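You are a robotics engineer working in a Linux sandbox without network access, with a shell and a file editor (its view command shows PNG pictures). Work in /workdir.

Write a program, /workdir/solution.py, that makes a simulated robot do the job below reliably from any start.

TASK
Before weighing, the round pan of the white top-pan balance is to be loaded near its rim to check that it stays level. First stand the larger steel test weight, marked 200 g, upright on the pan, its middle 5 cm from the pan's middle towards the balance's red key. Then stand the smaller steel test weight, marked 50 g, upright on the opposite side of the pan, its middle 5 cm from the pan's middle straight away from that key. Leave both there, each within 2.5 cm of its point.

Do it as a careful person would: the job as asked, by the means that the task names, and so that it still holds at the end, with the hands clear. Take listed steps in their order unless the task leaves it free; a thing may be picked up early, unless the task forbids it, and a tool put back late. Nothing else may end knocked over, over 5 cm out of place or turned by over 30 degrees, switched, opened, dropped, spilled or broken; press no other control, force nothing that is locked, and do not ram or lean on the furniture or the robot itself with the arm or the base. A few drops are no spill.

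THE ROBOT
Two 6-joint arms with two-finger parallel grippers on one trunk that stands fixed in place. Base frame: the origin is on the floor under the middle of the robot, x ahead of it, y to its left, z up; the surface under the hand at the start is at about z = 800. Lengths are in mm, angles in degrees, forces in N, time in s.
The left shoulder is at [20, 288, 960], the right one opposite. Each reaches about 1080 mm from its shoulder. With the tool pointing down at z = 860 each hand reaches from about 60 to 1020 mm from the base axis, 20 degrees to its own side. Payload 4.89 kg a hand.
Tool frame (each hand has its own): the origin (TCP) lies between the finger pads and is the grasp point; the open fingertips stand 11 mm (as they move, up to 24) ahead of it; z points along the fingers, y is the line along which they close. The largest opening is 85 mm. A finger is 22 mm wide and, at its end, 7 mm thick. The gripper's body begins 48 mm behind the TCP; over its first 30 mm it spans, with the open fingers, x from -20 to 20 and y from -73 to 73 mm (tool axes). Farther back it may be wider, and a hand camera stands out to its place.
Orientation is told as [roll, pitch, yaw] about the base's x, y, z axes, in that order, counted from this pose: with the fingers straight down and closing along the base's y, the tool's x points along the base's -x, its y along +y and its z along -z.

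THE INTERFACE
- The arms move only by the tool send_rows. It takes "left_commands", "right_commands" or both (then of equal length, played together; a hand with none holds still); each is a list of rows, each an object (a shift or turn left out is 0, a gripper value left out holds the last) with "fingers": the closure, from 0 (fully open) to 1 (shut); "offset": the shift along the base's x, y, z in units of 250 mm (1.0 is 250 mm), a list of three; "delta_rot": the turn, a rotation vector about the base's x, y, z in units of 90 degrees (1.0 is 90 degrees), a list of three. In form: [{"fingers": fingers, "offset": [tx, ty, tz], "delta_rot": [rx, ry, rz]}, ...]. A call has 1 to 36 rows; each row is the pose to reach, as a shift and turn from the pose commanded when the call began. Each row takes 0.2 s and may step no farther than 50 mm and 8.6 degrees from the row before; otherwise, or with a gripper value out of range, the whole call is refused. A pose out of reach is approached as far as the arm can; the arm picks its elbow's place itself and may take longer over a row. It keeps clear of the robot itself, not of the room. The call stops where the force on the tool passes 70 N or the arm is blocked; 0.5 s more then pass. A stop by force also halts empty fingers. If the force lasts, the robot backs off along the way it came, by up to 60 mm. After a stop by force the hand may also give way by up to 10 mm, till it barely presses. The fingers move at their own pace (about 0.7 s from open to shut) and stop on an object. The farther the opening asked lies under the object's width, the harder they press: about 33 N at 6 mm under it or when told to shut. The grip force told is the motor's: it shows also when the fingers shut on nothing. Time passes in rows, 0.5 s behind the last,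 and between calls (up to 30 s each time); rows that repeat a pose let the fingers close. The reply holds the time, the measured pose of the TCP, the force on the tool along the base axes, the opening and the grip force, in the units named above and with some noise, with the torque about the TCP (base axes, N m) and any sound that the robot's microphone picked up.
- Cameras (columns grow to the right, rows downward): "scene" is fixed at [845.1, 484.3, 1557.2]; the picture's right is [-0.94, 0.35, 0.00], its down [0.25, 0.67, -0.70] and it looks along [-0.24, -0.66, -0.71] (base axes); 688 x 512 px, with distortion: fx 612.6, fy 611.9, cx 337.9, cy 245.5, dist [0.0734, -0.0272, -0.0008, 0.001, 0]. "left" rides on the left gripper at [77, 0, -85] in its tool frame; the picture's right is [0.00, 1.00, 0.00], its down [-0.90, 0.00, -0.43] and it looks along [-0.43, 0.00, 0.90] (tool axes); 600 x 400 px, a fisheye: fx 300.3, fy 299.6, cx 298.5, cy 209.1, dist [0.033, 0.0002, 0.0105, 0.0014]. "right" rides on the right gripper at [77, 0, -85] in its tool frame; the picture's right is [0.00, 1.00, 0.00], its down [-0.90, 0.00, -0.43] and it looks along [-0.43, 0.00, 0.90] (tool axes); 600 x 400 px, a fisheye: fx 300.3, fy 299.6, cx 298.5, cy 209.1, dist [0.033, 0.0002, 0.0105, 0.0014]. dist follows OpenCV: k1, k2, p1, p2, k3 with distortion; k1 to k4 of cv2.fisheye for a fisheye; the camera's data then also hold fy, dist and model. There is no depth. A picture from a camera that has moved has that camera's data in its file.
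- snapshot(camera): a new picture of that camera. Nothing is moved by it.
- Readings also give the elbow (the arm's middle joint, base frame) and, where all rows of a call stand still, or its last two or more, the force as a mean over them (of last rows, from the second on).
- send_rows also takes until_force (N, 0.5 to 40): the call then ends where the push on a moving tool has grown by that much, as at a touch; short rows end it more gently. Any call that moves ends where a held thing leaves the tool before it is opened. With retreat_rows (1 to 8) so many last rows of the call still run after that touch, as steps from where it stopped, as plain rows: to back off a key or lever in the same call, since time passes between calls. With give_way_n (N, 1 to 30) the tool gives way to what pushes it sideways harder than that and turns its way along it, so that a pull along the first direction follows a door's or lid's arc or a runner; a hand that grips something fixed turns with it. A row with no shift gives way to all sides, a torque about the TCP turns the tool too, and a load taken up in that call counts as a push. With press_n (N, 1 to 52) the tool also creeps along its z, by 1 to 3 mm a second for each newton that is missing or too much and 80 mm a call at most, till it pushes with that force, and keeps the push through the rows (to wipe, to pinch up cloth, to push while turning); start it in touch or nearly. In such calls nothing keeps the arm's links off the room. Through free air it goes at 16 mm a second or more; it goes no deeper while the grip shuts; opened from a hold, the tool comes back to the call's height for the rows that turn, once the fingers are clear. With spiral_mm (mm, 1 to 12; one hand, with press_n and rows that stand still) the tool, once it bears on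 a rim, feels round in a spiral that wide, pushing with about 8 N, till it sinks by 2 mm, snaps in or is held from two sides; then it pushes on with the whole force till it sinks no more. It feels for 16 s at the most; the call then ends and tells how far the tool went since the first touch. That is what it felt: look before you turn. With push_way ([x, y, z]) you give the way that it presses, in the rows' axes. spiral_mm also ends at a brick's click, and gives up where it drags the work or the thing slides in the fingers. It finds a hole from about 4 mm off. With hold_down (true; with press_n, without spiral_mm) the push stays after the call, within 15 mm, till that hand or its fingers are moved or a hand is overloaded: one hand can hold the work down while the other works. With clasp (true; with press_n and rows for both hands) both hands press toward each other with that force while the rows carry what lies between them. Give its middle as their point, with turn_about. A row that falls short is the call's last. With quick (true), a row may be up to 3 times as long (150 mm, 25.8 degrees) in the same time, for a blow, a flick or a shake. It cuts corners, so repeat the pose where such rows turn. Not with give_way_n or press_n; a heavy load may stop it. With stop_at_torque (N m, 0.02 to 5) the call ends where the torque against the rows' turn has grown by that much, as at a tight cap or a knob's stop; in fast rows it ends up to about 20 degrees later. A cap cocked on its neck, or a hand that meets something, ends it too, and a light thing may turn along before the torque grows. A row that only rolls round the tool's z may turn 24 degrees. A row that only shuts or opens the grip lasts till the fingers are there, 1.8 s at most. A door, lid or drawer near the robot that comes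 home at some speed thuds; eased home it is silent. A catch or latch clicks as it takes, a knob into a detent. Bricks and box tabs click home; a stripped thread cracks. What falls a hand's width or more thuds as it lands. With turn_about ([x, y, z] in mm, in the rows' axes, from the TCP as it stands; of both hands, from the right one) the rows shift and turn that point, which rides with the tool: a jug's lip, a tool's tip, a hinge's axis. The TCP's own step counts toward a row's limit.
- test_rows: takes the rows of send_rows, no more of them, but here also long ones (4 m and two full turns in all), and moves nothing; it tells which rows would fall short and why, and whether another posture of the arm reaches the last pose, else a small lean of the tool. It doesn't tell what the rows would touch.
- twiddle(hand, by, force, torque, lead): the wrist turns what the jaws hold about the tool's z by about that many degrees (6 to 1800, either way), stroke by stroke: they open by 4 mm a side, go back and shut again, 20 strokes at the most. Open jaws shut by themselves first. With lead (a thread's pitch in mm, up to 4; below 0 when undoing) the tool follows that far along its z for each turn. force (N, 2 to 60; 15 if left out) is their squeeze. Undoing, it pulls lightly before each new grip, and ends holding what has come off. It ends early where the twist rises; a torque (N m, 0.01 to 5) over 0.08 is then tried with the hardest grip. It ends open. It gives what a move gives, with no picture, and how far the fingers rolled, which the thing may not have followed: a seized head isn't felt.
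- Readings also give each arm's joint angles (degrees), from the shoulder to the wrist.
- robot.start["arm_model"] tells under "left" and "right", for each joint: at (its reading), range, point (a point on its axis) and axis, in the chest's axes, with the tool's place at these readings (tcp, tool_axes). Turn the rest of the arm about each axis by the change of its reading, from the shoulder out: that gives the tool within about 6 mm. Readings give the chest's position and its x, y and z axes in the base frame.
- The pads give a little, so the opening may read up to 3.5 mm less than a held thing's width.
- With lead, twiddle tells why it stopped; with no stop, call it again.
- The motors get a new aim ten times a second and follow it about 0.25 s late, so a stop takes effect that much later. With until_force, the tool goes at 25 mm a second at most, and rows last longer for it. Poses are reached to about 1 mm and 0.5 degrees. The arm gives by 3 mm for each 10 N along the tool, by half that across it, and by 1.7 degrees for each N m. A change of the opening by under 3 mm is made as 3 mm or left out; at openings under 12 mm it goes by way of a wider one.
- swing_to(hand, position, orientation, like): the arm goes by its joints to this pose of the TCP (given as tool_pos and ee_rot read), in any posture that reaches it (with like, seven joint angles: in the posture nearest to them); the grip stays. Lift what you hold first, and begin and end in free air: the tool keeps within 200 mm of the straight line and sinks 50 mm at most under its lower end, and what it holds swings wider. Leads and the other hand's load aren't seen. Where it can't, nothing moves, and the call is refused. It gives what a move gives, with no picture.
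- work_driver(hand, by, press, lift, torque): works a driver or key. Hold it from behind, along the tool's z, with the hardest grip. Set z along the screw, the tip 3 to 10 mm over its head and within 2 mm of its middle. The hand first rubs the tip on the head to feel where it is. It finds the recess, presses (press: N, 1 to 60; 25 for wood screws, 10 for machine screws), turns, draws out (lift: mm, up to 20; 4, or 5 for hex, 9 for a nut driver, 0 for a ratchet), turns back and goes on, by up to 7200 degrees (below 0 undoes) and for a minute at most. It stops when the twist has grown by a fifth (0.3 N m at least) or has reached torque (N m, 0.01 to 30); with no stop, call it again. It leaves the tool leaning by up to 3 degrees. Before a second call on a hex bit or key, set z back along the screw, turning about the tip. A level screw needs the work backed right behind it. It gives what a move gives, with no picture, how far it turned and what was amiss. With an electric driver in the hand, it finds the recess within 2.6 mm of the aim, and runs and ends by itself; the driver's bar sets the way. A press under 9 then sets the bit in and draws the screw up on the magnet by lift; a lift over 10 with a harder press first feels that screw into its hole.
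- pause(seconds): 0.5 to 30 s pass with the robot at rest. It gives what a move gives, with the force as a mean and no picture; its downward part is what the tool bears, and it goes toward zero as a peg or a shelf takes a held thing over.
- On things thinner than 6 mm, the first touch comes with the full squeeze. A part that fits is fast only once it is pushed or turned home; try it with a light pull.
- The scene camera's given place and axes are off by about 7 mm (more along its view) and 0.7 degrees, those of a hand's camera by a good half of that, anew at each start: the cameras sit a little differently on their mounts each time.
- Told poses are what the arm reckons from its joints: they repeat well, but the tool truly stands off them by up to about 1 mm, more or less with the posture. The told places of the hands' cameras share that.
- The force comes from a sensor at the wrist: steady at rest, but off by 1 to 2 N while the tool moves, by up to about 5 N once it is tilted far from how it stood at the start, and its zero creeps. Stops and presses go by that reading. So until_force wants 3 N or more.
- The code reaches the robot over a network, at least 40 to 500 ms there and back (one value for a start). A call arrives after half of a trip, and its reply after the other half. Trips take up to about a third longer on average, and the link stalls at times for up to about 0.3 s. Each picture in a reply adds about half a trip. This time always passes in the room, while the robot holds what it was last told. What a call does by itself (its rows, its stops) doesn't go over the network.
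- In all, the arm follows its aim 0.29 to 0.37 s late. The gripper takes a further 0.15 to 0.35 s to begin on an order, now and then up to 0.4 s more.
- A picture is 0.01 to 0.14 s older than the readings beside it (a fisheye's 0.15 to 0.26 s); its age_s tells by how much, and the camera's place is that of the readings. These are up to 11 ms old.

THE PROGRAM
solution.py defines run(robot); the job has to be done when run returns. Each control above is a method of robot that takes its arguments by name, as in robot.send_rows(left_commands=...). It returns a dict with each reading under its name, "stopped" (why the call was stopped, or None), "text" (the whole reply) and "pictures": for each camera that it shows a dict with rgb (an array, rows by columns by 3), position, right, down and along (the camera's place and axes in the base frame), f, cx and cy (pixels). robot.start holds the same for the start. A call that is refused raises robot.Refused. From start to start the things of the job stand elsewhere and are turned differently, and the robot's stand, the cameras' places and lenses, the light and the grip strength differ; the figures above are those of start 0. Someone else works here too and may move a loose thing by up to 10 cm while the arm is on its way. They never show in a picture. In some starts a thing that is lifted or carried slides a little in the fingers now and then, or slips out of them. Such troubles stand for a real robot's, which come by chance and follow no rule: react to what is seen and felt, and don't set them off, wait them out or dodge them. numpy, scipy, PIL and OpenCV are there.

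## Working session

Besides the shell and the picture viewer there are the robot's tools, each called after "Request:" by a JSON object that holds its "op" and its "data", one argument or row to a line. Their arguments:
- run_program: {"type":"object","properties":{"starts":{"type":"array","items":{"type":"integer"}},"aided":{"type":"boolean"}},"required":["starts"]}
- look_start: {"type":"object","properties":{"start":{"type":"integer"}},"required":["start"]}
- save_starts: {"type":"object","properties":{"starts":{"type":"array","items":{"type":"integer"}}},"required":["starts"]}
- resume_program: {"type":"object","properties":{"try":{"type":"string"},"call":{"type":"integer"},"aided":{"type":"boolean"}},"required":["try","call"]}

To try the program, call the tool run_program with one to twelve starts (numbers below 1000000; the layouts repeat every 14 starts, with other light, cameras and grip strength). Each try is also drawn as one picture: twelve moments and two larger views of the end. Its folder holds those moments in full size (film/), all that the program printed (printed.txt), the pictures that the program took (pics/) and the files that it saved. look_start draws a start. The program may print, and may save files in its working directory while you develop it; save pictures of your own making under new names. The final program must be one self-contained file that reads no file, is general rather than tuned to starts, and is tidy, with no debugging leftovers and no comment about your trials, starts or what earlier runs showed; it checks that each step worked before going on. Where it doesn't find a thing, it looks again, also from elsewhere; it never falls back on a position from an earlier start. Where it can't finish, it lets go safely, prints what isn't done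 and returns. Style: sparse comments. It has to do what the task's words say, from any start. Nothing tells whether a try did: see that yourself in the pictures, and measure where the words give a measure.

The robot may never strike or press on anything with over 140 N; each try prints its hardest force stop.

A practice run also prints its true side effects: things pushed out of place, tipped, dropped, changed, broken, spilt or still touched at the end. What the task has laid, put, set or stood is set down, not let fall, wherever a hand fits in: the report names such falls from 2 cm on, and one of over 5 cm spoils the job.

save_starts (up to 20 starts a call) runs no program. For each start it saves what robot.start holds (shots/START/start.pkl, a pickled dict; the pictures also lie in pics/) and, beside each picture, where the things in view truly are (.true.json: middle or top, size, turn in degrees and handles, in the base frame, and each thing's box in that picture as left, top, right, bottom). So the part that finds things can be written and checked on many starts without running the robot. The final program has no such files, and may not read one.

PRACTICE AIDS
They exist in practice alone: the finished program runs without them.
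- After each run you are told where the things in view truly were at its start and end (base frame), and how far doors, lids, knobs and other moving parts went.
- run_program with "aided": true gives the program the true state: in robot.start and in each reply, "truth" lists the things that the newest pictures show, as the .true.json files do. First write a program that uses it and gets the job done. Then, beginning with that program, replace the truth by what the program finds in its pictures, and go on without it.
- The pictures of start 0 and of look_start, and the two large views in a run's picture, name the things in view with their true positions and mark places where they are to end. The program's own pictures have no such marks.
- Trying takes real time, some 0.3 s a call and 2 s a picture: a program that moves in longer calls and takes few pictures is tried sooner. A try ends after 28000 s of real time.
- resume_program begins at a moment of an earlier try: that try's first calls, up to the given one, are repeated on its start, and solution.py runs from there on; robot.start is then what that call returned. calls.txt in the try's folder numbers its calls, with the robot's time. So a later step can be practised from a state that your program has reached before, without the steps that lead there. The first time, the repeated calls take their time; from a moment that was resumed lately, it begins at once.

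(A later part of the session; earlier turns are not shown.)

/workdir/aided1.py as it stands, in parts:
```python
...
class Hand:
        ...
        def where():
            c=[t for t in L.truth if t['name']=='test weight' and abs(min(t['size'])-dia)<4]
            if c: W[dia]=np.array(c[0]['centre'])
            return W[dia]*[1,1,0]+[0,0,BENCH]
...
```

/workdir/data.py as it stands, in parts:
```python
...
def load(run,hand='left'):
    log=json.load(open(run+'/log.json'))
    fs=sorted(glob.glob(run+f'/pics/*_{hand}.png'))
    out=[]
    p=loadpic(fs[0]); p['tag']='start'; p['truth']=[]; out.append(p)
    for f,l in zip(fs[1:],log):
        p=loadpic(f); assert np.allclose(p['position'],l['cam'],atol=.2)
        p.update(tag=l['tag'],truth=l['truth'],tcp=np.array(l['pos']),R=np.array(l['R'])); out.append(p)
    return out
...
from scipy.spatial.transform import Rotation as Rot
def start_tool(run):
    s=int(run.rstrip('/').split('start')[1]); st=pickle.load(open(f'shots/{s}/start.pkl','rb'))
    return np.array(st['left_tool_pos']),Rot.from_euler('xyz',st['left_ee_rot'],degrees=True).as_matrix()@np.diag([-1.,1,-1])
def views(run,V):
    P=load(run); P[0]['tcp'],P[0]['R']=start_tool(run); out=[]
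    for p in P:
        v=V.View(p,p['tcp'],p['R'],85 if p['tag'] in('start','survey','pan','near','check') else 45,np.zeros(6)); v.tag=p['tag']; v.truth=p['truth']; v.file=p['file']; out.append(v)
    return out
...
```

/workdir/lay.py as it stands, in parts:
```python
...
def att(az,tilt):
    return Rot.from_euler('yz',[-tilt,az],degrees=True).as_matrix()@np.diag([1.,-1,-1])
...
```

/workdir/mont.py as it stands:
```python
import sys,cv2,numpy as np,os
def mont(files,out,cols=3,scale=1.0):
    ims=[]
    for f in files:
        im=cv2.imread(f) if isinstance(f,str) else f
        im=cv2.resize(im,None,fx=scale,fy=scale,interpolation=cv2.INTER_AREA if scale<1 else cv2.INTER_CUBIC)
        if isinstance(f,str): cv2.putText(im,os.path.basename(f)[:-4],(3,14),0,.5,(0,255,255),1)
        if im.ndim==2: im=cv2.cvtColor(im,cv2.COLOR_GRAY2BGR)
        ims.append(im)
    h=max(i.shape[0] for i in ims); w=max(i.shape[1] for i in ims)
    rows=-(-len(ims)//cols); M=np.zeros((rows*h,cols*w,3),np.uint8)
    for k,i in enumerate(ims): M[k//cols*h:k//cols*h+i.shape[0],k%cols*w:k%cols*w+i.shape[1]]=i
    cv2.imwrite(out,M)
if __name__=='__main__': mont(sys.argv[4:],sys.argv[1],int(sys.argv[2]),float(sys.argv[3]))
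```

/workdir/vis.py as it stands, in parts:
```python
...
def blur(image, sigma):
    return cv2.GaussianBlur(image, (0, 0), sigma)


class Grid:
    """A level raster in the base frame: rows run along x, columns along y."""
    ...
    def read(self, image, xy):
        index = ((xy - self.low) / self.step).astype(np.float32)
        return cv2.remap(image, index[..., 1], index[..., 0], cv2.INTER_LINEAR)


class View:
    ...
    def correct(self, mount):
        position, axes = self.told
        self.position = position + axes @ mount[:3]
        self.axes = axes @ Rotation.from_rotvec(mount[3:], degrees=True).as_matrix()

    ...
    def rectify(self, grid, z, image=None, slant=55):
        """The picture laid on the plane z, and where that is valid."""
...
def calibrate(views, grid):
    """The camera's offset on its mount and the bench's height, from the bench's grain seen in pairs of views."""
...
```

Request:
{"op": "run_program", "data": {
  "starts": [2,3,5,6,8,11,13],
  "aided": true
}}

```text
start 2: the program ran to its end; ended at 268 s after 185 calls; force stops 0; side effects: weight tipped; weight tipped; picture: runs/006_start2/film.png
truly, at the start (base frame, mm): test weight middle [487.0, -138.0, 822.0], turned -110.0 degrees; top pan balance pan top [820.0, 50.0, 872.0], turned -90.0 degrees; test weight middle [581.0, 29.0, 814.0], turned 160.0 degrees; sample bottle cap middle [635.0, -90.0, 897.0], turned -90.0 degrees; glass beaker middle [645.0, -180.0, 836.0], turned -90.0 degrees; glass beaker middle [645.0, -270.0, 836.0], turned -90.0 degrees; sample bottle middle [635.0, -90.0, 851.0], turned -90.0 degrees; glass beaker middle [645.0, -360.0, 836.0], turned -90.0 degrees; acidity meter electrode holder middle [804.0,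 -333.0, 1052.0], slid to 0.1 (shut 0.0, open 110.0); acidity meter read key middle [742.0, -200.0, 842.0], slid to -0.0 (shut 0.0, open 3.0); acidity meter cal key middle [742.0, -240.0, 842.0], slid to -0.0 (shut 0.0, open 3.0); acidity meter power key middle [742.0, -160.0, 842.0], slid to -0.0 (shut 0.0, open 3.0); mortar middle [610.0, 220.0, 832.0], turned -90.0 degrees; top pan balance power key middle [661.0, 115.0, 839.0], slid to -0.0 (shut 0.0, open 3.0); top pan balance cal key middle [661.0, -15.0, 839.0], slid to -0.0 (shut 0.0, open 3.0); top pan balance tare key middle [661.0, 50.0, 839.0], slid to -0.0 (shut 0.0, open 3.0)
truly, at the end (base frame, mm): test weight middle [610.0, 90.0, 815.0], turned 82.0 degrees; top pan balance pan top [820.0, 50.0, 872.0], turned -90.0 degrees; test weight middle [593.0, -237.0, 810.0], turned 94.0 degrees; sample bottle cap middle [635.0, -90.0, 897.0], turned -90.0 degrees; glass beaker middle [645.0, -270.0, 836.0], turned -90.0 degrees; glass beaker middle [645.0, -180.0, 836.0], turned -90.0 degrees; glass beaker middle [645.0, -360.0, 836.0], turned -90.0 degrees; sample bottle middle [635.0, -90.0, 851.0], turned -90.0 degrees; acidity meter cal key middle [742.0, -240.0, 842.0], slid to -0.0 (shut 0.0, open 3.0); acidity meter read key middle [742.0, -200.0, 842.0], slid to -0.0 (shut 0.0, open 3.0); acidity meter power key middle [742.0, -160.0, 842.0], slid to -0.0 (shut 0.0, open 3.0); acidity meter electrode holder middle [804.0, -333.0, 1052.0], slid to 0.1 (shut 0.0, open 110.0); glass beaker middle [660.0, -450.0, 847.0], turned -90.0 degrees; top pan balance cal key middle [661.0, -15.0, 839.0], slid to -0.0 (shut 0.0, open 3.0); acidity meter middle [800.0, -260.0, 947.0], turned -90.0 degrees; top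 pan balance tare key middle [661.0, 50.0, 839.0], slid to -0.0 (shut 0.0, open 3.0)
truly, parts that move: acidity meter electrode holder slides from 0 (shut) to 110 (open) mm: 0.1 at the start, 0.1 to 0.1 on the way, 0.1 at the end; acidity meter read key slides from 0 (shut) to 3 (open) mm: -0 at the start, -0 to -0 on the way, -0 at the end; acidity meter cal key slides from 0 (shut) to 3 (open) mm: -0 at the start, -0 to -0 on the way, -0 at the end; acidity meter power key slides from 0 (shut) to 3 (open) mm: -0 at the start, -0 to -0 on the way, -0 at the end; top pan balance power key slides from 0 (shut) to 3 (open) mm: -0 at the start, -0 to -0 on the way, -0 at the end; top pan balance cal key slides from 0 (shut) to 3 (open) mm: -0 at the start, -0 to -0 on the way, -0 at the end; top pan balance tare key slides from 0 (shut) to 3 (open) mm: -0 at the start, -0 to -0 on the way, -0 at the end; tag printer print key slides from 0 (shut) to 3 (open) mm: -0 at the start, -0 to -0 on the way, -0 at the end

start 3: the program crashed; ended at 62 s after 37 calls; force stops 0; side effects: weight tipped; picture: runs/006_start3/film.png
truly, at the start (base frame, mm): test weight middle [478.0, -162.0, 822.0], turned 13.0 degrees; top pan balance pan top [870.0, 0.0, 872.0], turned -90.0 degrees; test weight middle [490.0, -104.0, 814.0], turned -93.0 degrees; sample bottle cap middle [685.0, -140.0, 897.0], turned -90.0 degrees; tag printer print key middle [790.0, 285.0, 890.0], slid to -0.0 (shut 0.0, open 3.0); glass beaker middle [695.0, -230.0, 836.0], turned -90.0 degrees; glass beaker middle [695.0, -320.0, 836.0], turned -90.0 degrees; tag printer power key middle [790.0, 360.0, 890.0], slid to -0.0 (shut 0.0, open 3.0); sample bottle middle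 [685.0, -140.0, 851.0], turned -90.0 degrees; mortar middle [660.0, 170.0, 832.0], turned -90.0 degrees; pestle middle [603.0, 330.0, 817.0], turned -82.0 degrees; pellet press pump lever middle [771.0, 515.0, 1009.0], turned to -0.0 degrees (shut 0.0, open 28.0); glass beaker middle [695.0, -410.0, 836.0], turned -90.0 degrees; acidity meter electrode holder middle [854.0, -383.0, 1052.0], slid to 0.1 (shut 0.0, open 110.0); tag printer lid middle [885.0, 320.0, 921.0], turned to -0.0 degrees (shut 0.0, open 100.0); acidity meter read key middle [792.0, -250.0, 842.0], slid to -0.0 (shut 0.0, open 3.0)
truly, at the end (base frame, mm): test weight middle [489.0, 104.0, 815.0], turned 110.0 degrees; top pan balance pan top [870.0, 0.0, 872.0], turned -90.0 degrees; test weight middle [490.0, -104.0, 814.0], turned -93.0 degrees; mortar middle [668.0, 175.0, 832.0], turned -89.0 degrees; top pan balance power key middle [711.0, 65.0, 839.0], slid to -0.0 (shut 0.0, open 3.0); top pan balance tare key middle [711.0, 0.0, 839.0], slid to -0.0 (shut 0.0, open 3.0); pestle middle [603.0, 330.0, 817.0], turned -82.0 degrees; top pan balance cal key middle [711.0, -65.0, 839.0], slid to -0.0 (shut 0.0, open 3.0); sample bottle cap middle [685.0, -140.0, 897.0], turned -90.0 degrees; sample bottle middle [685.0, -140.0, 851.0], turned -90.0 degrees; tag printer print key middle [790.0, 285.0, 890.0], slid to -0.0 (shut 0.0, open 3.0); top pan balance middle [830.0, 0.0, 836.0], turned -90.0 degrees; lab towel middle [486.0, 467.0, 801.0], its own corners [[392.0, 607.0, 802.0], [398.0, 331.0, 802.0], [572.0, 330.0, 801.0], [565.0, 606.0, 801.0]], 100% lying open; tag printer power key middle [790.0, 360.0, 890.0], slid to -0.0 (shut 0.0, open 3.0); glass beaker middle [695.0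, -230.0, 836.0], turned -90.0 degrees; tag printer middle [823.0, 320.0, 848.0], turned -90.0 degrees
truly, parts that move: tag printer print key slides from 0 (shut) to 3 (open) mm: -0 at the start, -0 to -0 on the way, -0 at the end; tag printer power key slides from 0 (shut) to 3 (open) mm: -0 at the start, -0 to -0 on the way, -0 at the end; pellet press pump lever turns from 0 (shut) to 28 (open) degrees: -0 at the start, -0 to -0 on the way, -0 at the end; acidity meter electrode holder slides from 0 (shut) to 110 (open) mm: 0.1 at the start, 0.1 to 0.1 on the way, 0.1 at the end; tag printer lid turns from 0 (shut) to 100 (open) degrees: -0 at the start, -0 to -0 on the way, -0 at the end; acidity meter read key slides from 0 (shut) to 3 (open) mm: -0 at the start, -0 to -0 on the way, -0 at the end; top pan balance power key slides from 0 (shut) to 3 (open) mm: -0 at the start, -0 to -0 on the way, -0 at the end; top pan balance tare key slides from 0 (shut) to 3 (open) mm: -0 at the start, -0 to -0 on the way, -0 at the end
Traceback (most recent call last):
  File "solution.py", line 67, in run
    L.go(L.pos+[0,0,120],step=15); L.go(dst+[-30,0,150],az,30); W[dia]=true(dst); D[dia]=az
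                                   ~~~~^^^^^^^^^^^^^^^^^^^^^^^
  File "solution.py", line 25, in go
    s.last=s.r.send_rows(**{s.n+'_commands':rows},**k)
           ~~~~~~~~~~~~~^^^^^^^^^^^^^^^^^^^^^^^^^^^^^^
Refused: row 1 steps farther than a row can; nothing moved

start 5: the program ran to its end; ended at 272 s after 183 calls; force stops 0; side effects: weight tipped; weight tipped; picture: runs/006_start5/film.png
truly, at the start (base frame, mm): test weight middle [452.0, -105.0, 822.0], turned -60.0 degrees; top pan balance pan top [870.0, 50.0, 872.0], turned -90.0 degrees; test weight middle [582.0, -91.0, 814.0], turned 4.0 degrees; acidity meter electrode holder middle [854.0, -333.0, 1052.0], slid to 0.1 (shut 0.0, open 110.0); glass beaker middle [695.0, -270.0, 836.0], turned -90.0 degrees; glass beaker middle [695.0, -360.0, 836.0], turned -90.0 degrees; mortar middle [660.0, 220.0, 832.0], turned -90.0 degrees; sample bottle cap middle [685.0, -90.0, 897.0], turned -90.0 degrees; tag printer print key middle [790.0, 335.0, 890.0], slid to -0.0 (shut 0.0, open 3.0); glass beaker middle [695.0, -180.0, 836.0], turned -90.0 degrees; top pan balance power key middle [711.0, 115.0, 839.0], slid to -0.0 (shut 0.0, open 3.0); acidity meter cal key middle [792.0, -240.0, 842.0], slid to -0.0 (shut 0.0, open 3.0); glass beaker middle [710.0, -450.0, 847.0], turned -90.0 degrees; acidity meter read key middle [792.0, -200.0, 842.0], slid to -0.0 (shut 0.0, open 3.0); tag printer power key middle [790.0, 410.0, 890.0], slid to -0.0 (shut 0.0, open 3.0); sample bottle middle [685.0, -90.0, 851.0], turned -90.0 degrees
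truly, at the end (base frame, mm): test weight middle [487.0, -120.0, 815.0], turned 46.0 degrees; top pan balance pan top [870.0, 50.0, 872.0], turned -90.0 degrees; test weight middle [649.0, -223.0, 810.0], turned -103.0 degrees; sample bottle cap middle [685.0, -90.0, 897.0], turned -90.0 degrees; glass beaker middle [695.0, -180.0, 836.0], turned -90.0 degrees; glass beaker middle [695.0, -270.0, 836.0], turned -90.0 degrees; sample bottle middle [685.0, -90.0, 851.0], turned -90.0 degrees; glass beaker middle [695.0, -360.0, 836.0], turned -90.0 degrees; acidity meter cal key middle [792.0, -240.0, 842.0], slid to -0.0 (shut 0.0, open 3.0); acidity meter read key middle [792.0, -200.0, 842.0], slid to -0.0 (shut 0.0, open 3.0); acidity meter power key middle [792.0, -160.0, 842.0], slid to -0.0 (shut 0.0, open 3.0); acidity meter electrode holder middle [854.0, -333.0, 1052.0], slid to 0.1 (shut 0.0, open 110.0); top pan balance cal key middle [711.0, -15.0, 839.0], slid to -0.0 (shut 0.0, open 3.0); glass beaker middle [710.0, -450.0, 847.0], turned -90.0 degrees; acidity meter middle [850.0, -260.0, 947.0], turned -90.0 degrees; top pan balance tare key middle [711.0, 50.0, 839.0], slid to -0.0 (shut 0.0, open 3.0)
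truly, parts that move: acidity meter electrode holder slides from 0 (shut) to 110 (open) mm: 0.1 at the start, 0.1 to 0.1 on the way, 0.1 at the end; tag printer print key slides from 0 (shut) to 3 (open) mm: -0 at the start, -0 to -0 on the way, -0 at the end; top pan balance power key slides from 0 (shut) to 3 (open) mm: -0 at the start, -0 to -0 on the way, -0 at the end; acidity meter cal key slides from 0 (shut) to 3 (open) mm: -0 at the start, -0 to -0 on the way, -0 at the end; acidity meter read key slides from 0 (shut) to 3 (open) mm: -0 at the start, -0 to -0 on the way, -0 at the end; tag printer power key slides from 0 (shut) to 3 (open) mm: -0 at the start, -0 to -0 on the way, -0 at the end; top pan balance tare key slides from 0 (shut) to 3 (open) mm: -0 at the start, -0 to -0 on the way, -0 at the end; tag printer lid turns from 0 (shut) to 100 (open) degrees: -0 at the start, -0 to -0 on the way, -0 at the end

start 6: the program ran to its end; ended at 333 s after 183 calls; force stops 0; side effects: weight tipped; weight tipped; picture: runs/006_start6/film.png
truly, at the start (base frame, mm): test weight middle [514.0, -54.0, 822.0], turned -130.0 degrees; top pan balance pan top [870.0, 0.0, 872.0], turned -90.0 degrees; test weight middle [644.0, -239.0, 814.0], turned 91.0 degrees; mortar middle [660.0, 170.0, 832.0], turned -90.0 degrees; top pan balance power key middle [711.0, 65.0, 839.0], slid to -0.0 (shut 0.0, open 3.0); sample bottle cap middle [685.0, -140.0, 897.0], turned -90.0 degrees; top pan balance tare key middle [711.0, 0.0, 839.0], slid to -0.0 (shut 0.0, open 3.0); glass beaker middle [695.0, -320.0, 836.0], turned -90.0 degrees; glass beaker middle [695.0, -230.0, 836.0], turned -90.0 degrees; pestle middle [603.0,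 330.0, 817.0], turned -82.0 degrees; tag printer print key middle [790.0, 285.0, 890.0], slid to -0.0 (shut 0.0, open 3.0); acidity meter electrode holder middle [854.0, -383.0, 1052.0], slid to 0.1 (shut 0.0, open 110.0); sample bottle middle [685.0, -140.0, 851.0], turned -90.0 degrees; glass beaker middle [695.0, -410.0, 836.0], turned -90.0 degrees; top pan balance cal key middle [711.0, -65.0, 839.0], slid to -0.0 (shut 0.0, open 3.0); acidity meter cal key middle [792.0, -290.0, 842.0], slid to -0.0 (shut 0.0, open 3.0)
truly, at the end (base frame, mm): test weight middle [652.0, 1.0, 815.0], turned -69.0 degrees; top pan balance pan top [870.0, 0.0, 872.0], turned -90.0 degrees; test weight middle [643.0, -234.0, 810.0], turned 79.0 degrees; sample bottle cap middle [685.0, -140.0, 897.0], turned -90.0 degrees; glass beaker middle [695.0, -230.0, 836.0], turned -90.0 degrees; sample bottle middle [685.0, -140.0, 851.0], turned -90.0 degrees; glass beaker middle [695.0, -320.0, 836.0], turned -90.0 degrees; acidity meter read key middle [792.0, -250.0, 842.0], slid to -0.0 (shut 0.0, open 3.0); acidity meter power key middle [792.0, -210.0, 842.0], slid to -0.0 (shut 0.0, open 3.0); acidity meter cal key middle [792.0, -290.0, 842.0], slid to -0.0 (shut 0.0, open 3.0); top pan balance cal key middle [711.0, -65.0, 839.0], slid to -0.0 (shut 0.0, open 3.0); glass beaker middle [695.0, -410.0, 836.0], turned -90.0 degrees; acidity meter electrode holder middle [854.0, -383.0, 1052.0], slid to 0.1 (shut 0.0, open 110.0); top pan balance tare key middle [711.0, 0.0, 839.0], slid to -0.0 (shut 0.0, open 3.0); acidity meter middle [850.0, -310.0, 947.0], turned -90.0 degrees; glass beaker middle [710.0, -500.0, 847.0], turned -90.0 degrees
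truly, parts that move: top pan balance power key slides from 0 (shut) to 3 (open) mm: -0 at the start, -0 to -0 on the way, -0 at the end; top pan balance tare key slides from 0 (shut) to 3 (open) mm: -0 at the start, -0 to -0 on the way, -0 at the end; tag printer print key slides from 0 (shut) to 3 (open) mm: -0 at the start, -0 to -0 on the way, -0 at the end; acidity meter electrode holder slides from 0 (shut) to 110 (open) mm: 0.1 at the start, 0.1 to 0.1 on the way, 0.1 at the end; top pan balance cal key slides from 0 (shut) to 3 (open) mm: -0 at the start, -0 to -0 on the way, -0 at the end; acidity meter cal key slides from 0 (shut) to 3 (open) mm: -0 at the start, -0 to -0 on the way, -0 at the end; tag printer power key slides from 0 (shut) to 3 (open) mm: -0 at the start, -0 to -0 on the way, -0 at the end; tag printer lid turns from 0 (shut) to 100 (open) degrees: -0 at the start, -0 to -0 on the way, -0 at the end

start 8: the program ran to its end; ended at 282 s after 183 calls; force stops 1, the hardest at 101 N; side effects: weight tipped; weight tipped; picture: runs/006_start8/film.png
truly, at the start (base frame, mm): test weight middle [485.0, 6.0, 822.0], turned 119.0 degrees; top pan balance pan top [820.0, 0.0, 872.0], turned -90.0 degrees; test weight middle [515.0, -172.0, 814.0], turned 148.0 degrees; sample bottle cap middle [635.0, -140.0, 897.0], turned -90.0 degrees; mortar middle [610.0, 170.0, 832.0], turned -90.0 degrees; acidity meter electrode holder middle [804.0, -383.0, 1052.0], slid to 0.1 (shut 0.0, open 110.0); top pan balance power key middle [661.0, 65.0, 839.0], slid to -0.0 (shut 0.0, open 3.0); glass beaker middle [645.0, -320.0, 836.0], turned -90.0 degrees; glass beaker middle [645.0, -230.0, 836.0], turned -90.0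 degrees; tag printer print key middle [740.0, 285.0, 890.0], slid to -0.0 (shut 0.0, open 3.0); sample bottle middle [635.0, -140.0, 851.0], turned -90.0 degrees; top pan balance tare key middle [661.0, 0.0, 839.0], slid to -0.0 (shut 0.0, open 3.0); pestle middle [553.0, 330.0, 817.0], turned -82.0 degrees; glass beaker middle [645.0, -410.0, 836.0], turned -90.0 degrees; acidity meter cal key middle [742.0, -290.0, 842.0], slid to -0.0 (shut 0.0, open 3.0); acidity meter read key middle [742.0, -250.0, 842.0], slid to -0.0 (shut 0.0, open 3.0)
truly, at the end (base frame, mm): test weight middle [778.0, 16.0, 887.0], turned 106.0 degrees; top pan balance pan top [820.0, 0.0, 872.0], turned -90.0 degrees; test weight middle [594.0, -286.0, 810.0], turned 92.0 degrees; sample bottle cap middle [635.0, -140.0, 897.0], turned -90.0 degrees; glass beaker middle [645.0, -320.0, 836.0], turned -90.0 degrees; glass beaker middle [645.0, -230.0, 836.0], turned -90.0 degrees; glass beaker middle [645.0, -410.0, 836.0], turned -90.0 degrees; sample bottle middle [635.0, -140.0, 851.0], turned -90.0 degrees; acidity meter cal key middle [742.0, -290.0, 842.0], slid to -0.0 (shut 0.0, open 3.0); acidity meter read key middle [742.0, -250.0, 842.0], slid to -0.0 (shut 0.0, open 3.0); acidity meter power key middle [742.0, -210.0, 842.0], slid to -0.0 (shut 0.0, open 3.0); acidity meter electrode holder middle [804.0, -383.0, 1052.0], slid to 0.1 (shut 0.0, open 110.0); glass beaker middle [660.0, -500.0, 847.0], turned -90.0 degrees; top pan balance cal key middle [661.0, -65.0, 839.0], slid to -0.0 (shut 0.0, open 3.0); acidity meter middle [800.0, -310.0, 947.0], turned -90.0 degrees; top pan balance tare key middle [661.0, 0.0, 839.0], slid to -0.0 (shut 0.0, open 3.0)
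truly, parts that move: acidity meter electrode holder slides from 0 (shut) to 110 (open) mm: 0.1 at the start, 0.1 to 0.1 on the way, 0.1 at the end; top pan balance power key slides from 0 (shut) to 3 (open) mm: -0 at the start, -0 to -0 on the way, -0 at the end; tag printer print key slides from 0 (shut) to 3 (open) mm: -0 at the start, -0 to -0 on the way, -0 at the end; top pan balance tare key slides from 0 (shut) to 3 (open) mm: -0 at the start, -0 to -0 on the way, -0 at the end; acidity meter cal key slides from 0 (shut) to 3 (open) mm: -0 at the start, -0 to -0 on the way, -0 at the end; acidity meter read key slides from 0 (shut) to 3 (open) mm: -0 at the start, -0 to -0 on the way, -0 at the end; tag printer power key slides from 0 (shut) to 3 (open) mm: -0 at the start, -0 to -0 on the way, -0 at the end; top pan balance cal key slides from 0 (shut) to 3 (open) mm: -0 at the start, -0 to -0 on the way, -0 at the end

start 11: the program ran to its end; ended at 274 s after 183 calls; force stops 1, the hardest at 70 N; side effects: weight tipped; weight tipped; picture: runs/006_start11/film.png
truly, at the start (base frame, mm): test weight middle [444.0, -88.0, 822.0], turned -58.0 degrees; top pan balance pan top [870.0, 50.0, 872.0], turned -90.0 degrees; test weight middle [550.0, -171.0, 814.0], turned 83.0 degrees; mortar middle [660.0, 220.0, 832.0], turned -90.0 degrees; tag printer print key middle [790.0, 335.0, 890.0], slid to -0.0 (shut 0.0, open 3.0); top pan balance power key middle [711.0, 115.0, 839.0], slid to -0.0 (shut 0.0, open 3.0); sample bottle cap middle [685.0, -90.0, 897.0], turned -90.0 degrees; tag printer power key middle [790.0, 410.0, 890.0], slid to -0.0 (shut 0.0, open 3.0); pestle middle [603.0, 380.0, 817.0], turned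 -82.0 degrees; top pan balance tare key middle [711.0, 50.0, 839.0], slid to -0.0 (shut 0.0, open 3.0); tag printer lid middle [885.0, 370.0, 921.0], turned to -0.0 degrees (shut 0.0, open 100.0); glass beaker middle [695.0, -270.0, 836.0], turned -90.0 degrees; glass beaker middle [695.0, -180.0, 836.0], turned -90.0 degrees; acidity meter electrode holder middle [854.0, -333.0, 1052.0], slid to 0.1 (shut 0.0, open 110.0); sample bottle middle [685.0, -90.0, 851.0], turned -90.0 degrees; glass beaker middle [695.0, -360.0, 836.0], turned -90.0 degrees
truly, at the end (base frame, mm): test weight middle [476.0, -71.0, 815.0], turned -42.0 degrees; top pan balance pan top [870.0, 50.0, 872.0], turned -90.0 degrees; test weight middle [645.0, -262.0, 810.0], turned 90.0 degrees; glass beaker middle [695.0, -270.0, 836.0], turned -90.0 degrees; glass beaker middle [695.0, -180.0, 836.0], turned -90.0 degrees; sample bottle cap middle [685.0, -90.0, 897.0], turned -90.0 degrees; glass beaker middle [695.0, -360.0, 836.0], turned -90.0 degrees; acidity meter cal key middle [792.0, -240.0, 842.0], slid to -0.0 (shut 0.0, open 3.0); acidity meter read key middle [792.0, -200.0, 842.0], slid to -0.0 (shut 0.0, open 3.0); sample bottle middle [685.0, -90.0, 851.0], turned -90.0 degrees; acidity meter electrode holder middle [854.0, -333.0, 1052.0], slid to 0.1 (shut 0.0, open 110.0); acidity meter power key middle [792.0, -160.0, 842.0], slid to -0.0 (shut 0.0, open 3.0); glass beaker middle [710.0, -450.0, 847.0], turned -90.0 degrees; acidity meter middle [850.0, -260.0, 947.0], turned -90.0 degrees; top pan balance cal key middle [711.0, -15.0, 839.0], slid to -0.0 (shut 0.0, open 3.0); hotplate stirrer heat dial middle [715.0, -545.0, 860.0], turned to 0.0 degrees (shut 0.0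, open 240.0)
truly, parts that move: tag printer print key slides from 0 (shut) to 3 (open) mm: -0 at the start, -0 to -0 on the way, -0 at the end; top pan balance power key slides from 0 (shut) to 3 (open) mm: -0 at the start, -0 to -0 on the way, -0 at the end; tag printer power key slides from 0 (shut) to 3 (open) mm: -0 at the start, -0 to -0 on the way, -0 at the end; top pan balance tare key slides from 0 (shut) to 3 (open) mm: -0 at the start, -0 to -0 on the way, -0 at the end; tag printer lid turns from 0 (shut) to 100 (open) degrees: -0 at the start, -0 to -0 on the way, -0 at the end; acidity meter electrode holder slides from 0 (shut) to 110 (open) mm: 0.1 at the start, 0.1 to 0.1 on the way, 0.1 at the end; pellet press pump lever turns from 0 (shut) to 28 (open) degrees: -0 at the start, -0 to -0 on the way, -0 at the end; top pan balance cal key slides from 0 (shut) to 3 (open) mm: -0 at the start, -0 to -0 on the way, -0 at the end

start 13: the program ran to its end; ended at 288 s after 186 calls; force stops 0; side effects: weight tipped; weight tipped; picture: runs/006_start13/film.png
truly, at the start (base frame, mm): test weight middle [412.0, 25.0, 822.0], turned 100.0 degrees; top pan balance pan top [870.0, 50.0, 872.0], turned -90.0 degrees; test weight middle [473.0, -183.0, 814.0], turned -2.0 degrees; mortar middle [660.0, 220.0, 832.0], turned -90.0 degrees; top pan balance power key middle [711.0, 115.0, 839.0], slid to -0.0 (shut 0.0, open 3.0); pestle middle [603.0, 380.0, 817.0], turned -82.0 degrees; tag printer print key middle [790.0, 335.0, 890.0], slid to -0.0 (shut 0.0, open 3.0); sample bottle cap middle [685.0, -90.0, 897.0], turned -90.0 degrees; glass beaker middle [695.0, -270.0, 836.0], turned -90.0 degrees; top pan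 balance tare key middle [711.0, 50.0, 839.0], slid to -0.0 (shut 0.0, open 3.0); acidity meter electrode holder middle [854.0, -333.0, 1052.0], slid to 0.1 (shut 0.0, open 110.0); glass beaker middle [695.0, -360.0, 836.0], turned -90.0 degrees; glass beaker middle [695.0, -180.0, 836.0], turned -90.0 degrees; tag printer power key middle [790.0, 410.0, 890.0], slid to -0.0 (shut 0.0, open 3.0); sample bottle middle [685.0, -90.0, 851.0], turned -90.0 degrees; top pan balance cal key middle [711.0, -15.0, 839.0], slid to -0.0 (shut 0.0, open 3.0)
truly, at the end (base frame, mm): test weight middle [635.0, -272.0, 815.0], turned 95.0 degrees; top pan balance pan top [870.0, 50.0, 872.0], turned -90.0 degrees; test weight middle [530.0, -164.0, 810.0], turned -115.0 degrees; sample bottle cap middle [685.0, -90.0, 897.0], turned -90.0 degrees; sample bottle middle [685.0, -90.0, 851.0], turned -90.0 degrees; glass beaker middle [695.0, -180.0, 836.0], turned -90.0 degrees; glass beaker middle [695.0, -270.0, 836.0], turned -90.0 degrees; top pan balance cal key middle [711.0, -15.0, 839.0], slid to -0.0 (shut 0.0, open 3.0); glass beaker middle [695.0, -360.0, 836.0], turned -90.0 degrees; acidity meter power key middle [792.0, -160.0, 842.0], slid to -0.0 (shut 0.0, open 3.0); acidity meter read key middle [792.0, -200.0, 842.0], slid to -0.0 (shut 0.0, open 3.0); acidity meter cal key middle [792.0, -240.0, 842.0], slid to -0.0 (shut 0.0, open 3.0); top pan balance tare key middle [711.0, 50.0, 839.0], slid to -0.0 (shut 0.0, open 3.0); top pan balance power key middle [711.0, 115.0, 839.0], slid to -0.0 (shut 0.0, open 3.0); glass beaker middle [710.0, -450.0, 847.0], turned -90.0 degrees; acidity meter middle [850.0, -260.0, 947.0], turned -90.0 degrees
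truly, parts that move: top pan balance power key slides from 0 (shut) to 3 (open) mm: -0 at the start, -0 to -0 on the way, -0 at the end; tag printer print key slides from 0 (shut) to 3 (open) mm: -0 at the start, -0 to -0 on the way, -0 at the end; top pan balance tare key slides from 0 (shut) to 3 (open) mm: -0 at the start, -0 to -0 on the way, -0 at the end; acidity meter electrode holder slides from 0 (shut) to 110 (open) mm: 0.1 at the start, 0.1 to 0.1 on the way, 0.1 at the end; tag printer power key slides from 0 (shut) to 3 (open) mm: -0 at the start, -0 to -0 on the way, -0 at the end; top pan balance cal key slides from 0 (shut) to 3 (open) mm: -0 at the start, -0 to -0 on the way, -0 at the end; tag printer lid turns from 0 (shut) to 100 (open) degrees: -0 at the start, -0 to -0 on the way, -0 at the end; pellet press pump lever turns from 0 (shut) to 28 (open) degrees: -0 at the start, -0 to -0 on the way, -0 at the end
```

```bash
cd /workdir; for s in 3 8 11; do echo == $s; grep -B1 -A1 stopped runs/006_start$s/out.txt | grep -B1 -A1 -P "stopped(?!.*changed by as much)" | cut -c1-330; done; tail -3 runs/006_start3/out.txt | cut -c1-330; ls runs/006_start3/film
```

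```text
== 3
== 8
l [440. 110. 910.] 50.2 None [440.3, 110.0, 909.9] [0.1, -39.8, -160.2] -153.8 w 30.4 36.3 [-1.0, 1.35, -1.8] [-0.05, -0.07, 0.2] [([438.0, 109.0, 885.0], 90), ([515.0, -172.0, 814.0], 0)] []
l [440. 110. 840.] 51.6 stopped in row 4 (left hand): the force on the tool passed its limit at 101 N (the readings are from after the stop); the commanded pose is now the measured one [440.2, 108.6, 846.1] [-0.5, -38.4, -159.6] -152.5 w 30.4 36.8 [-5.3, 0.45, 8.65] [-0.07, -0.04, 0.17] [([438.0, 108.0, 821.0], 88), ([515.0, -17
l [440. 110. 815.] 52.8 stopped in row 3 (left hand): the force on the tool changed by as much as was asked; the commanded pose now lies on the row's line, as far along as the tool got [439.7, 108.2, 846.6] [0.1, -39.1, -160.2] -153.3 w 30.4 36.7 None [-0.04, -0.04, 0.16] [([437.0, 108.0, 822.0], 89), ([515.0, -172.0, 814.0], 0)
== 11
l [490. 160. 910.] 50.8 None [490.2, 159.9, 910.8] [0.0, -39.6, -160.0] -158.4 w 30.4 42.0 [0.51, 1.13, -5.15] [-0.24, 0.37, 0.06] [([486.0, 158.0, 886.0], 90), ([550.0, -171.0, 814.0], 0)] []
l [490. 160. 840.] 52.3 stopped in row 5 (left hand): the force on the tool passed its limit at 70 N (the readings are from after the stop); the commanded pose is now the measured one [491.3, 159.4, 852.1] [0.0, -39.9, -160.0] -158.5 w 30.4 41.7 [-6.22, 0.05, 16.84] [-0.3, 0.48, 0.09] [([488.0, 158.0, 827.0], 90), ([550.0, -171.
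l [490. 160. 815.] 53.1 stopped in row 1 (left hand): the force on the tool changed by as much as was asked; the commanded pose now lies on the row's line, as far along as the tool got [490.9, 159.5, 852.7] [0.0, -40.3, -160.1] -158.7 w 30.4 41.7 None [-0.32, 0.45, 0.11] [([487.0, 158.0, 827.0], 91), ([550.0, -171.0, 814.0], 0)]
l [490. 110. 815.] 56.8 stopped in row 2 (left hand): the force on the tool changed by as much as was asked; the commanded pose now lies on the row's line, as far along as the tool got [490.7, 109.7, 842.4] [0.1, -37.0, -159.7] -153.0 w 30.4 22.7 None [0.17, -0.17, -0.13] [([489.0, 109.0, 818.0], 87), ([490.0, -104.0, 814.0], 0)
l [491. 110. 842.] 58.6 None [490.8, 109.9, 845.3] [0.1, -38.3, -159.8] -153.8 w 56.8 0.1 [-5.78, -1.06, 7.94] [0.42, -1.1, 0.2] [([489.0, 104.0, 815.0], 90), ([490.0, -104.0, 814.0], 0)] []
l [491. 110. 965.] 61.4 None [491.3, 110.0, 963.0] [0.0, -41.9, -160.3] -155.8 w 56.8 0.2 [0.11, -1.59, -0.54] [0.07, 0.02, -0.1] [([489.0, 104.0, 815.0], 90), ([490.0, -104.0, 814.0], 0)] []
00_0s.png
01_9s.png
02_14s.png
03_20s.png
04_27s.png
05_34s.png
06_34s.png
07_39s.png
08_46s.png
09_54s.png
10_61s.png
11_62s.png
```

```bash
cd /workdir
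python3 - <<'E'
s=open('data.py').read()
s=s.replace("p.update(tag=l['tag'],","p.update(state=l.get('state',{}),tag=l['tag'],")
s=s.replace("def start_tool(run):\n","def start_tool(run):\n    if os.path.exists(run+'/start.json'):\n        a,b=json.load(open(run+'/start.json')); return np.array(a),Rot.from_euler('xyz',b,degrees=True).as_matrix()@np.diag([-1.,1,-1])\n")
s=s.replace("85 if p['tag'] in('start','survey','pan','near','check') else 45","85 if p['tag'][:4] in('star','surv','pan','near','chec') else 45").replace("v.file=p['file'];","v.file=p['file']; v.state=p.get('state',{});")
s+='''
LAY=[r for r in sorted(glob.glob('runs/006_start*')) if not r.endswith('start3')]
def calibrated(run,V):
    W=views(run,V); C=pickle.load(open('cal.pkl','rb'))
    if run not in C:
        C[run]=V.calibrate(W[:11],V.Grid((280,-520),(760,380),1.25)); pickle.dump(C,open('cal.pkl','wb'))
    for v in W: v.correct(C[run][0])
    return W,C[run][1]
def weights(vs):
    d={}
    for v in vs:
        for t in v.truth or []:
            if t['name']=='test weight': d[int(min(t['size']))]=t
    return d
'''
open('data.py','w').write(s)
E
cat >> vis.py <<'E'


def bare_maps(views, grid, z, others=()):
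    """For each view, how surely it shows bare bench (0 to 1), and where it can tell."""
    everyone = list(views) + list(others)
    sigma = 2.5 / grid.step
    grains, valids = [], []
    for view in everyone:
        flat, valid = view.rectify(grid, z)
        detail = blur(flat, 1.0 / grid.step) - blur(flat, 3.5 / grid.step)
        scale = np.median(np.abs(detail[valid])) if valid.any() else 1
        grains.append(detail / (1.5 * scale + 1e-6))
        valids.append(valid)
    powers = [blur(g * g, sigma) for g in grains]
    best = np.zeros((len(everyone),) + grid.shape, np.float32)
    known = np.zeros(best.shape, bool)
    for i in range(len(views)):
        for j in range(i + 1, len(everyone)):
            both = valids[i] & valids[j]
            if np.linalg.norm(everyone[i].position - everyone[j].position) < 55 or not both.any():
                continue
            alike = both * 2 * blur(grains[i] * grains[j], sigma) / (powers[i] + powers[j] + 0.05)
            for k in (i, j):
                best[k] = np.maximum(best[k], alike)
                known[k] |= both
    return best[:len(views)], known[:len(views)]
E
cat > t_b.py <<'E'
import vis as V,time
from data import *
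from mont import mont
W,z=calibrated('runs/006_start11',V)
S=[v for v in W if v.tag=='survey'][20:]; print(len(S),S[0].state,weights(S))
g=V.Grid((330,-420),(760,200),1.25); t=time.time()
b,k=V.bare_maps(S,g,z); print(time.time()-t)
ims=[S[3].rectify(g,z,S[3].rgb)[0][:,:,::-1]]+[np.uint8(np.where(k[i],b[i].clip(0,1)**2*255,100)) for i in (3,7)]
mont(ims,'pics/m.png',3,1)
E
python3 t_b.py
```

```text
10 {'31': ['free', 47.97756535411202], '19': ['glass', -0.7148391580680133], 'round': 1} {31: {'name': 'test weight', 'centre': [476.0, -71.0, 815.0], 'size': [31.0, 31.0, 45.0], 'yaw': -42.0, 'tilt': 90, 'foot_top_z': [794.0, 836.0]}, 19: {'name': 'test weight', 'centre': [645.0, -262.0, 810.0], 'size': [19.0, 19.0, 28.0], 'yaw': 90.0, 'tilt': 90, 'foot_top_z': [796.0, 823.0]}}
0.20203232765197754
```

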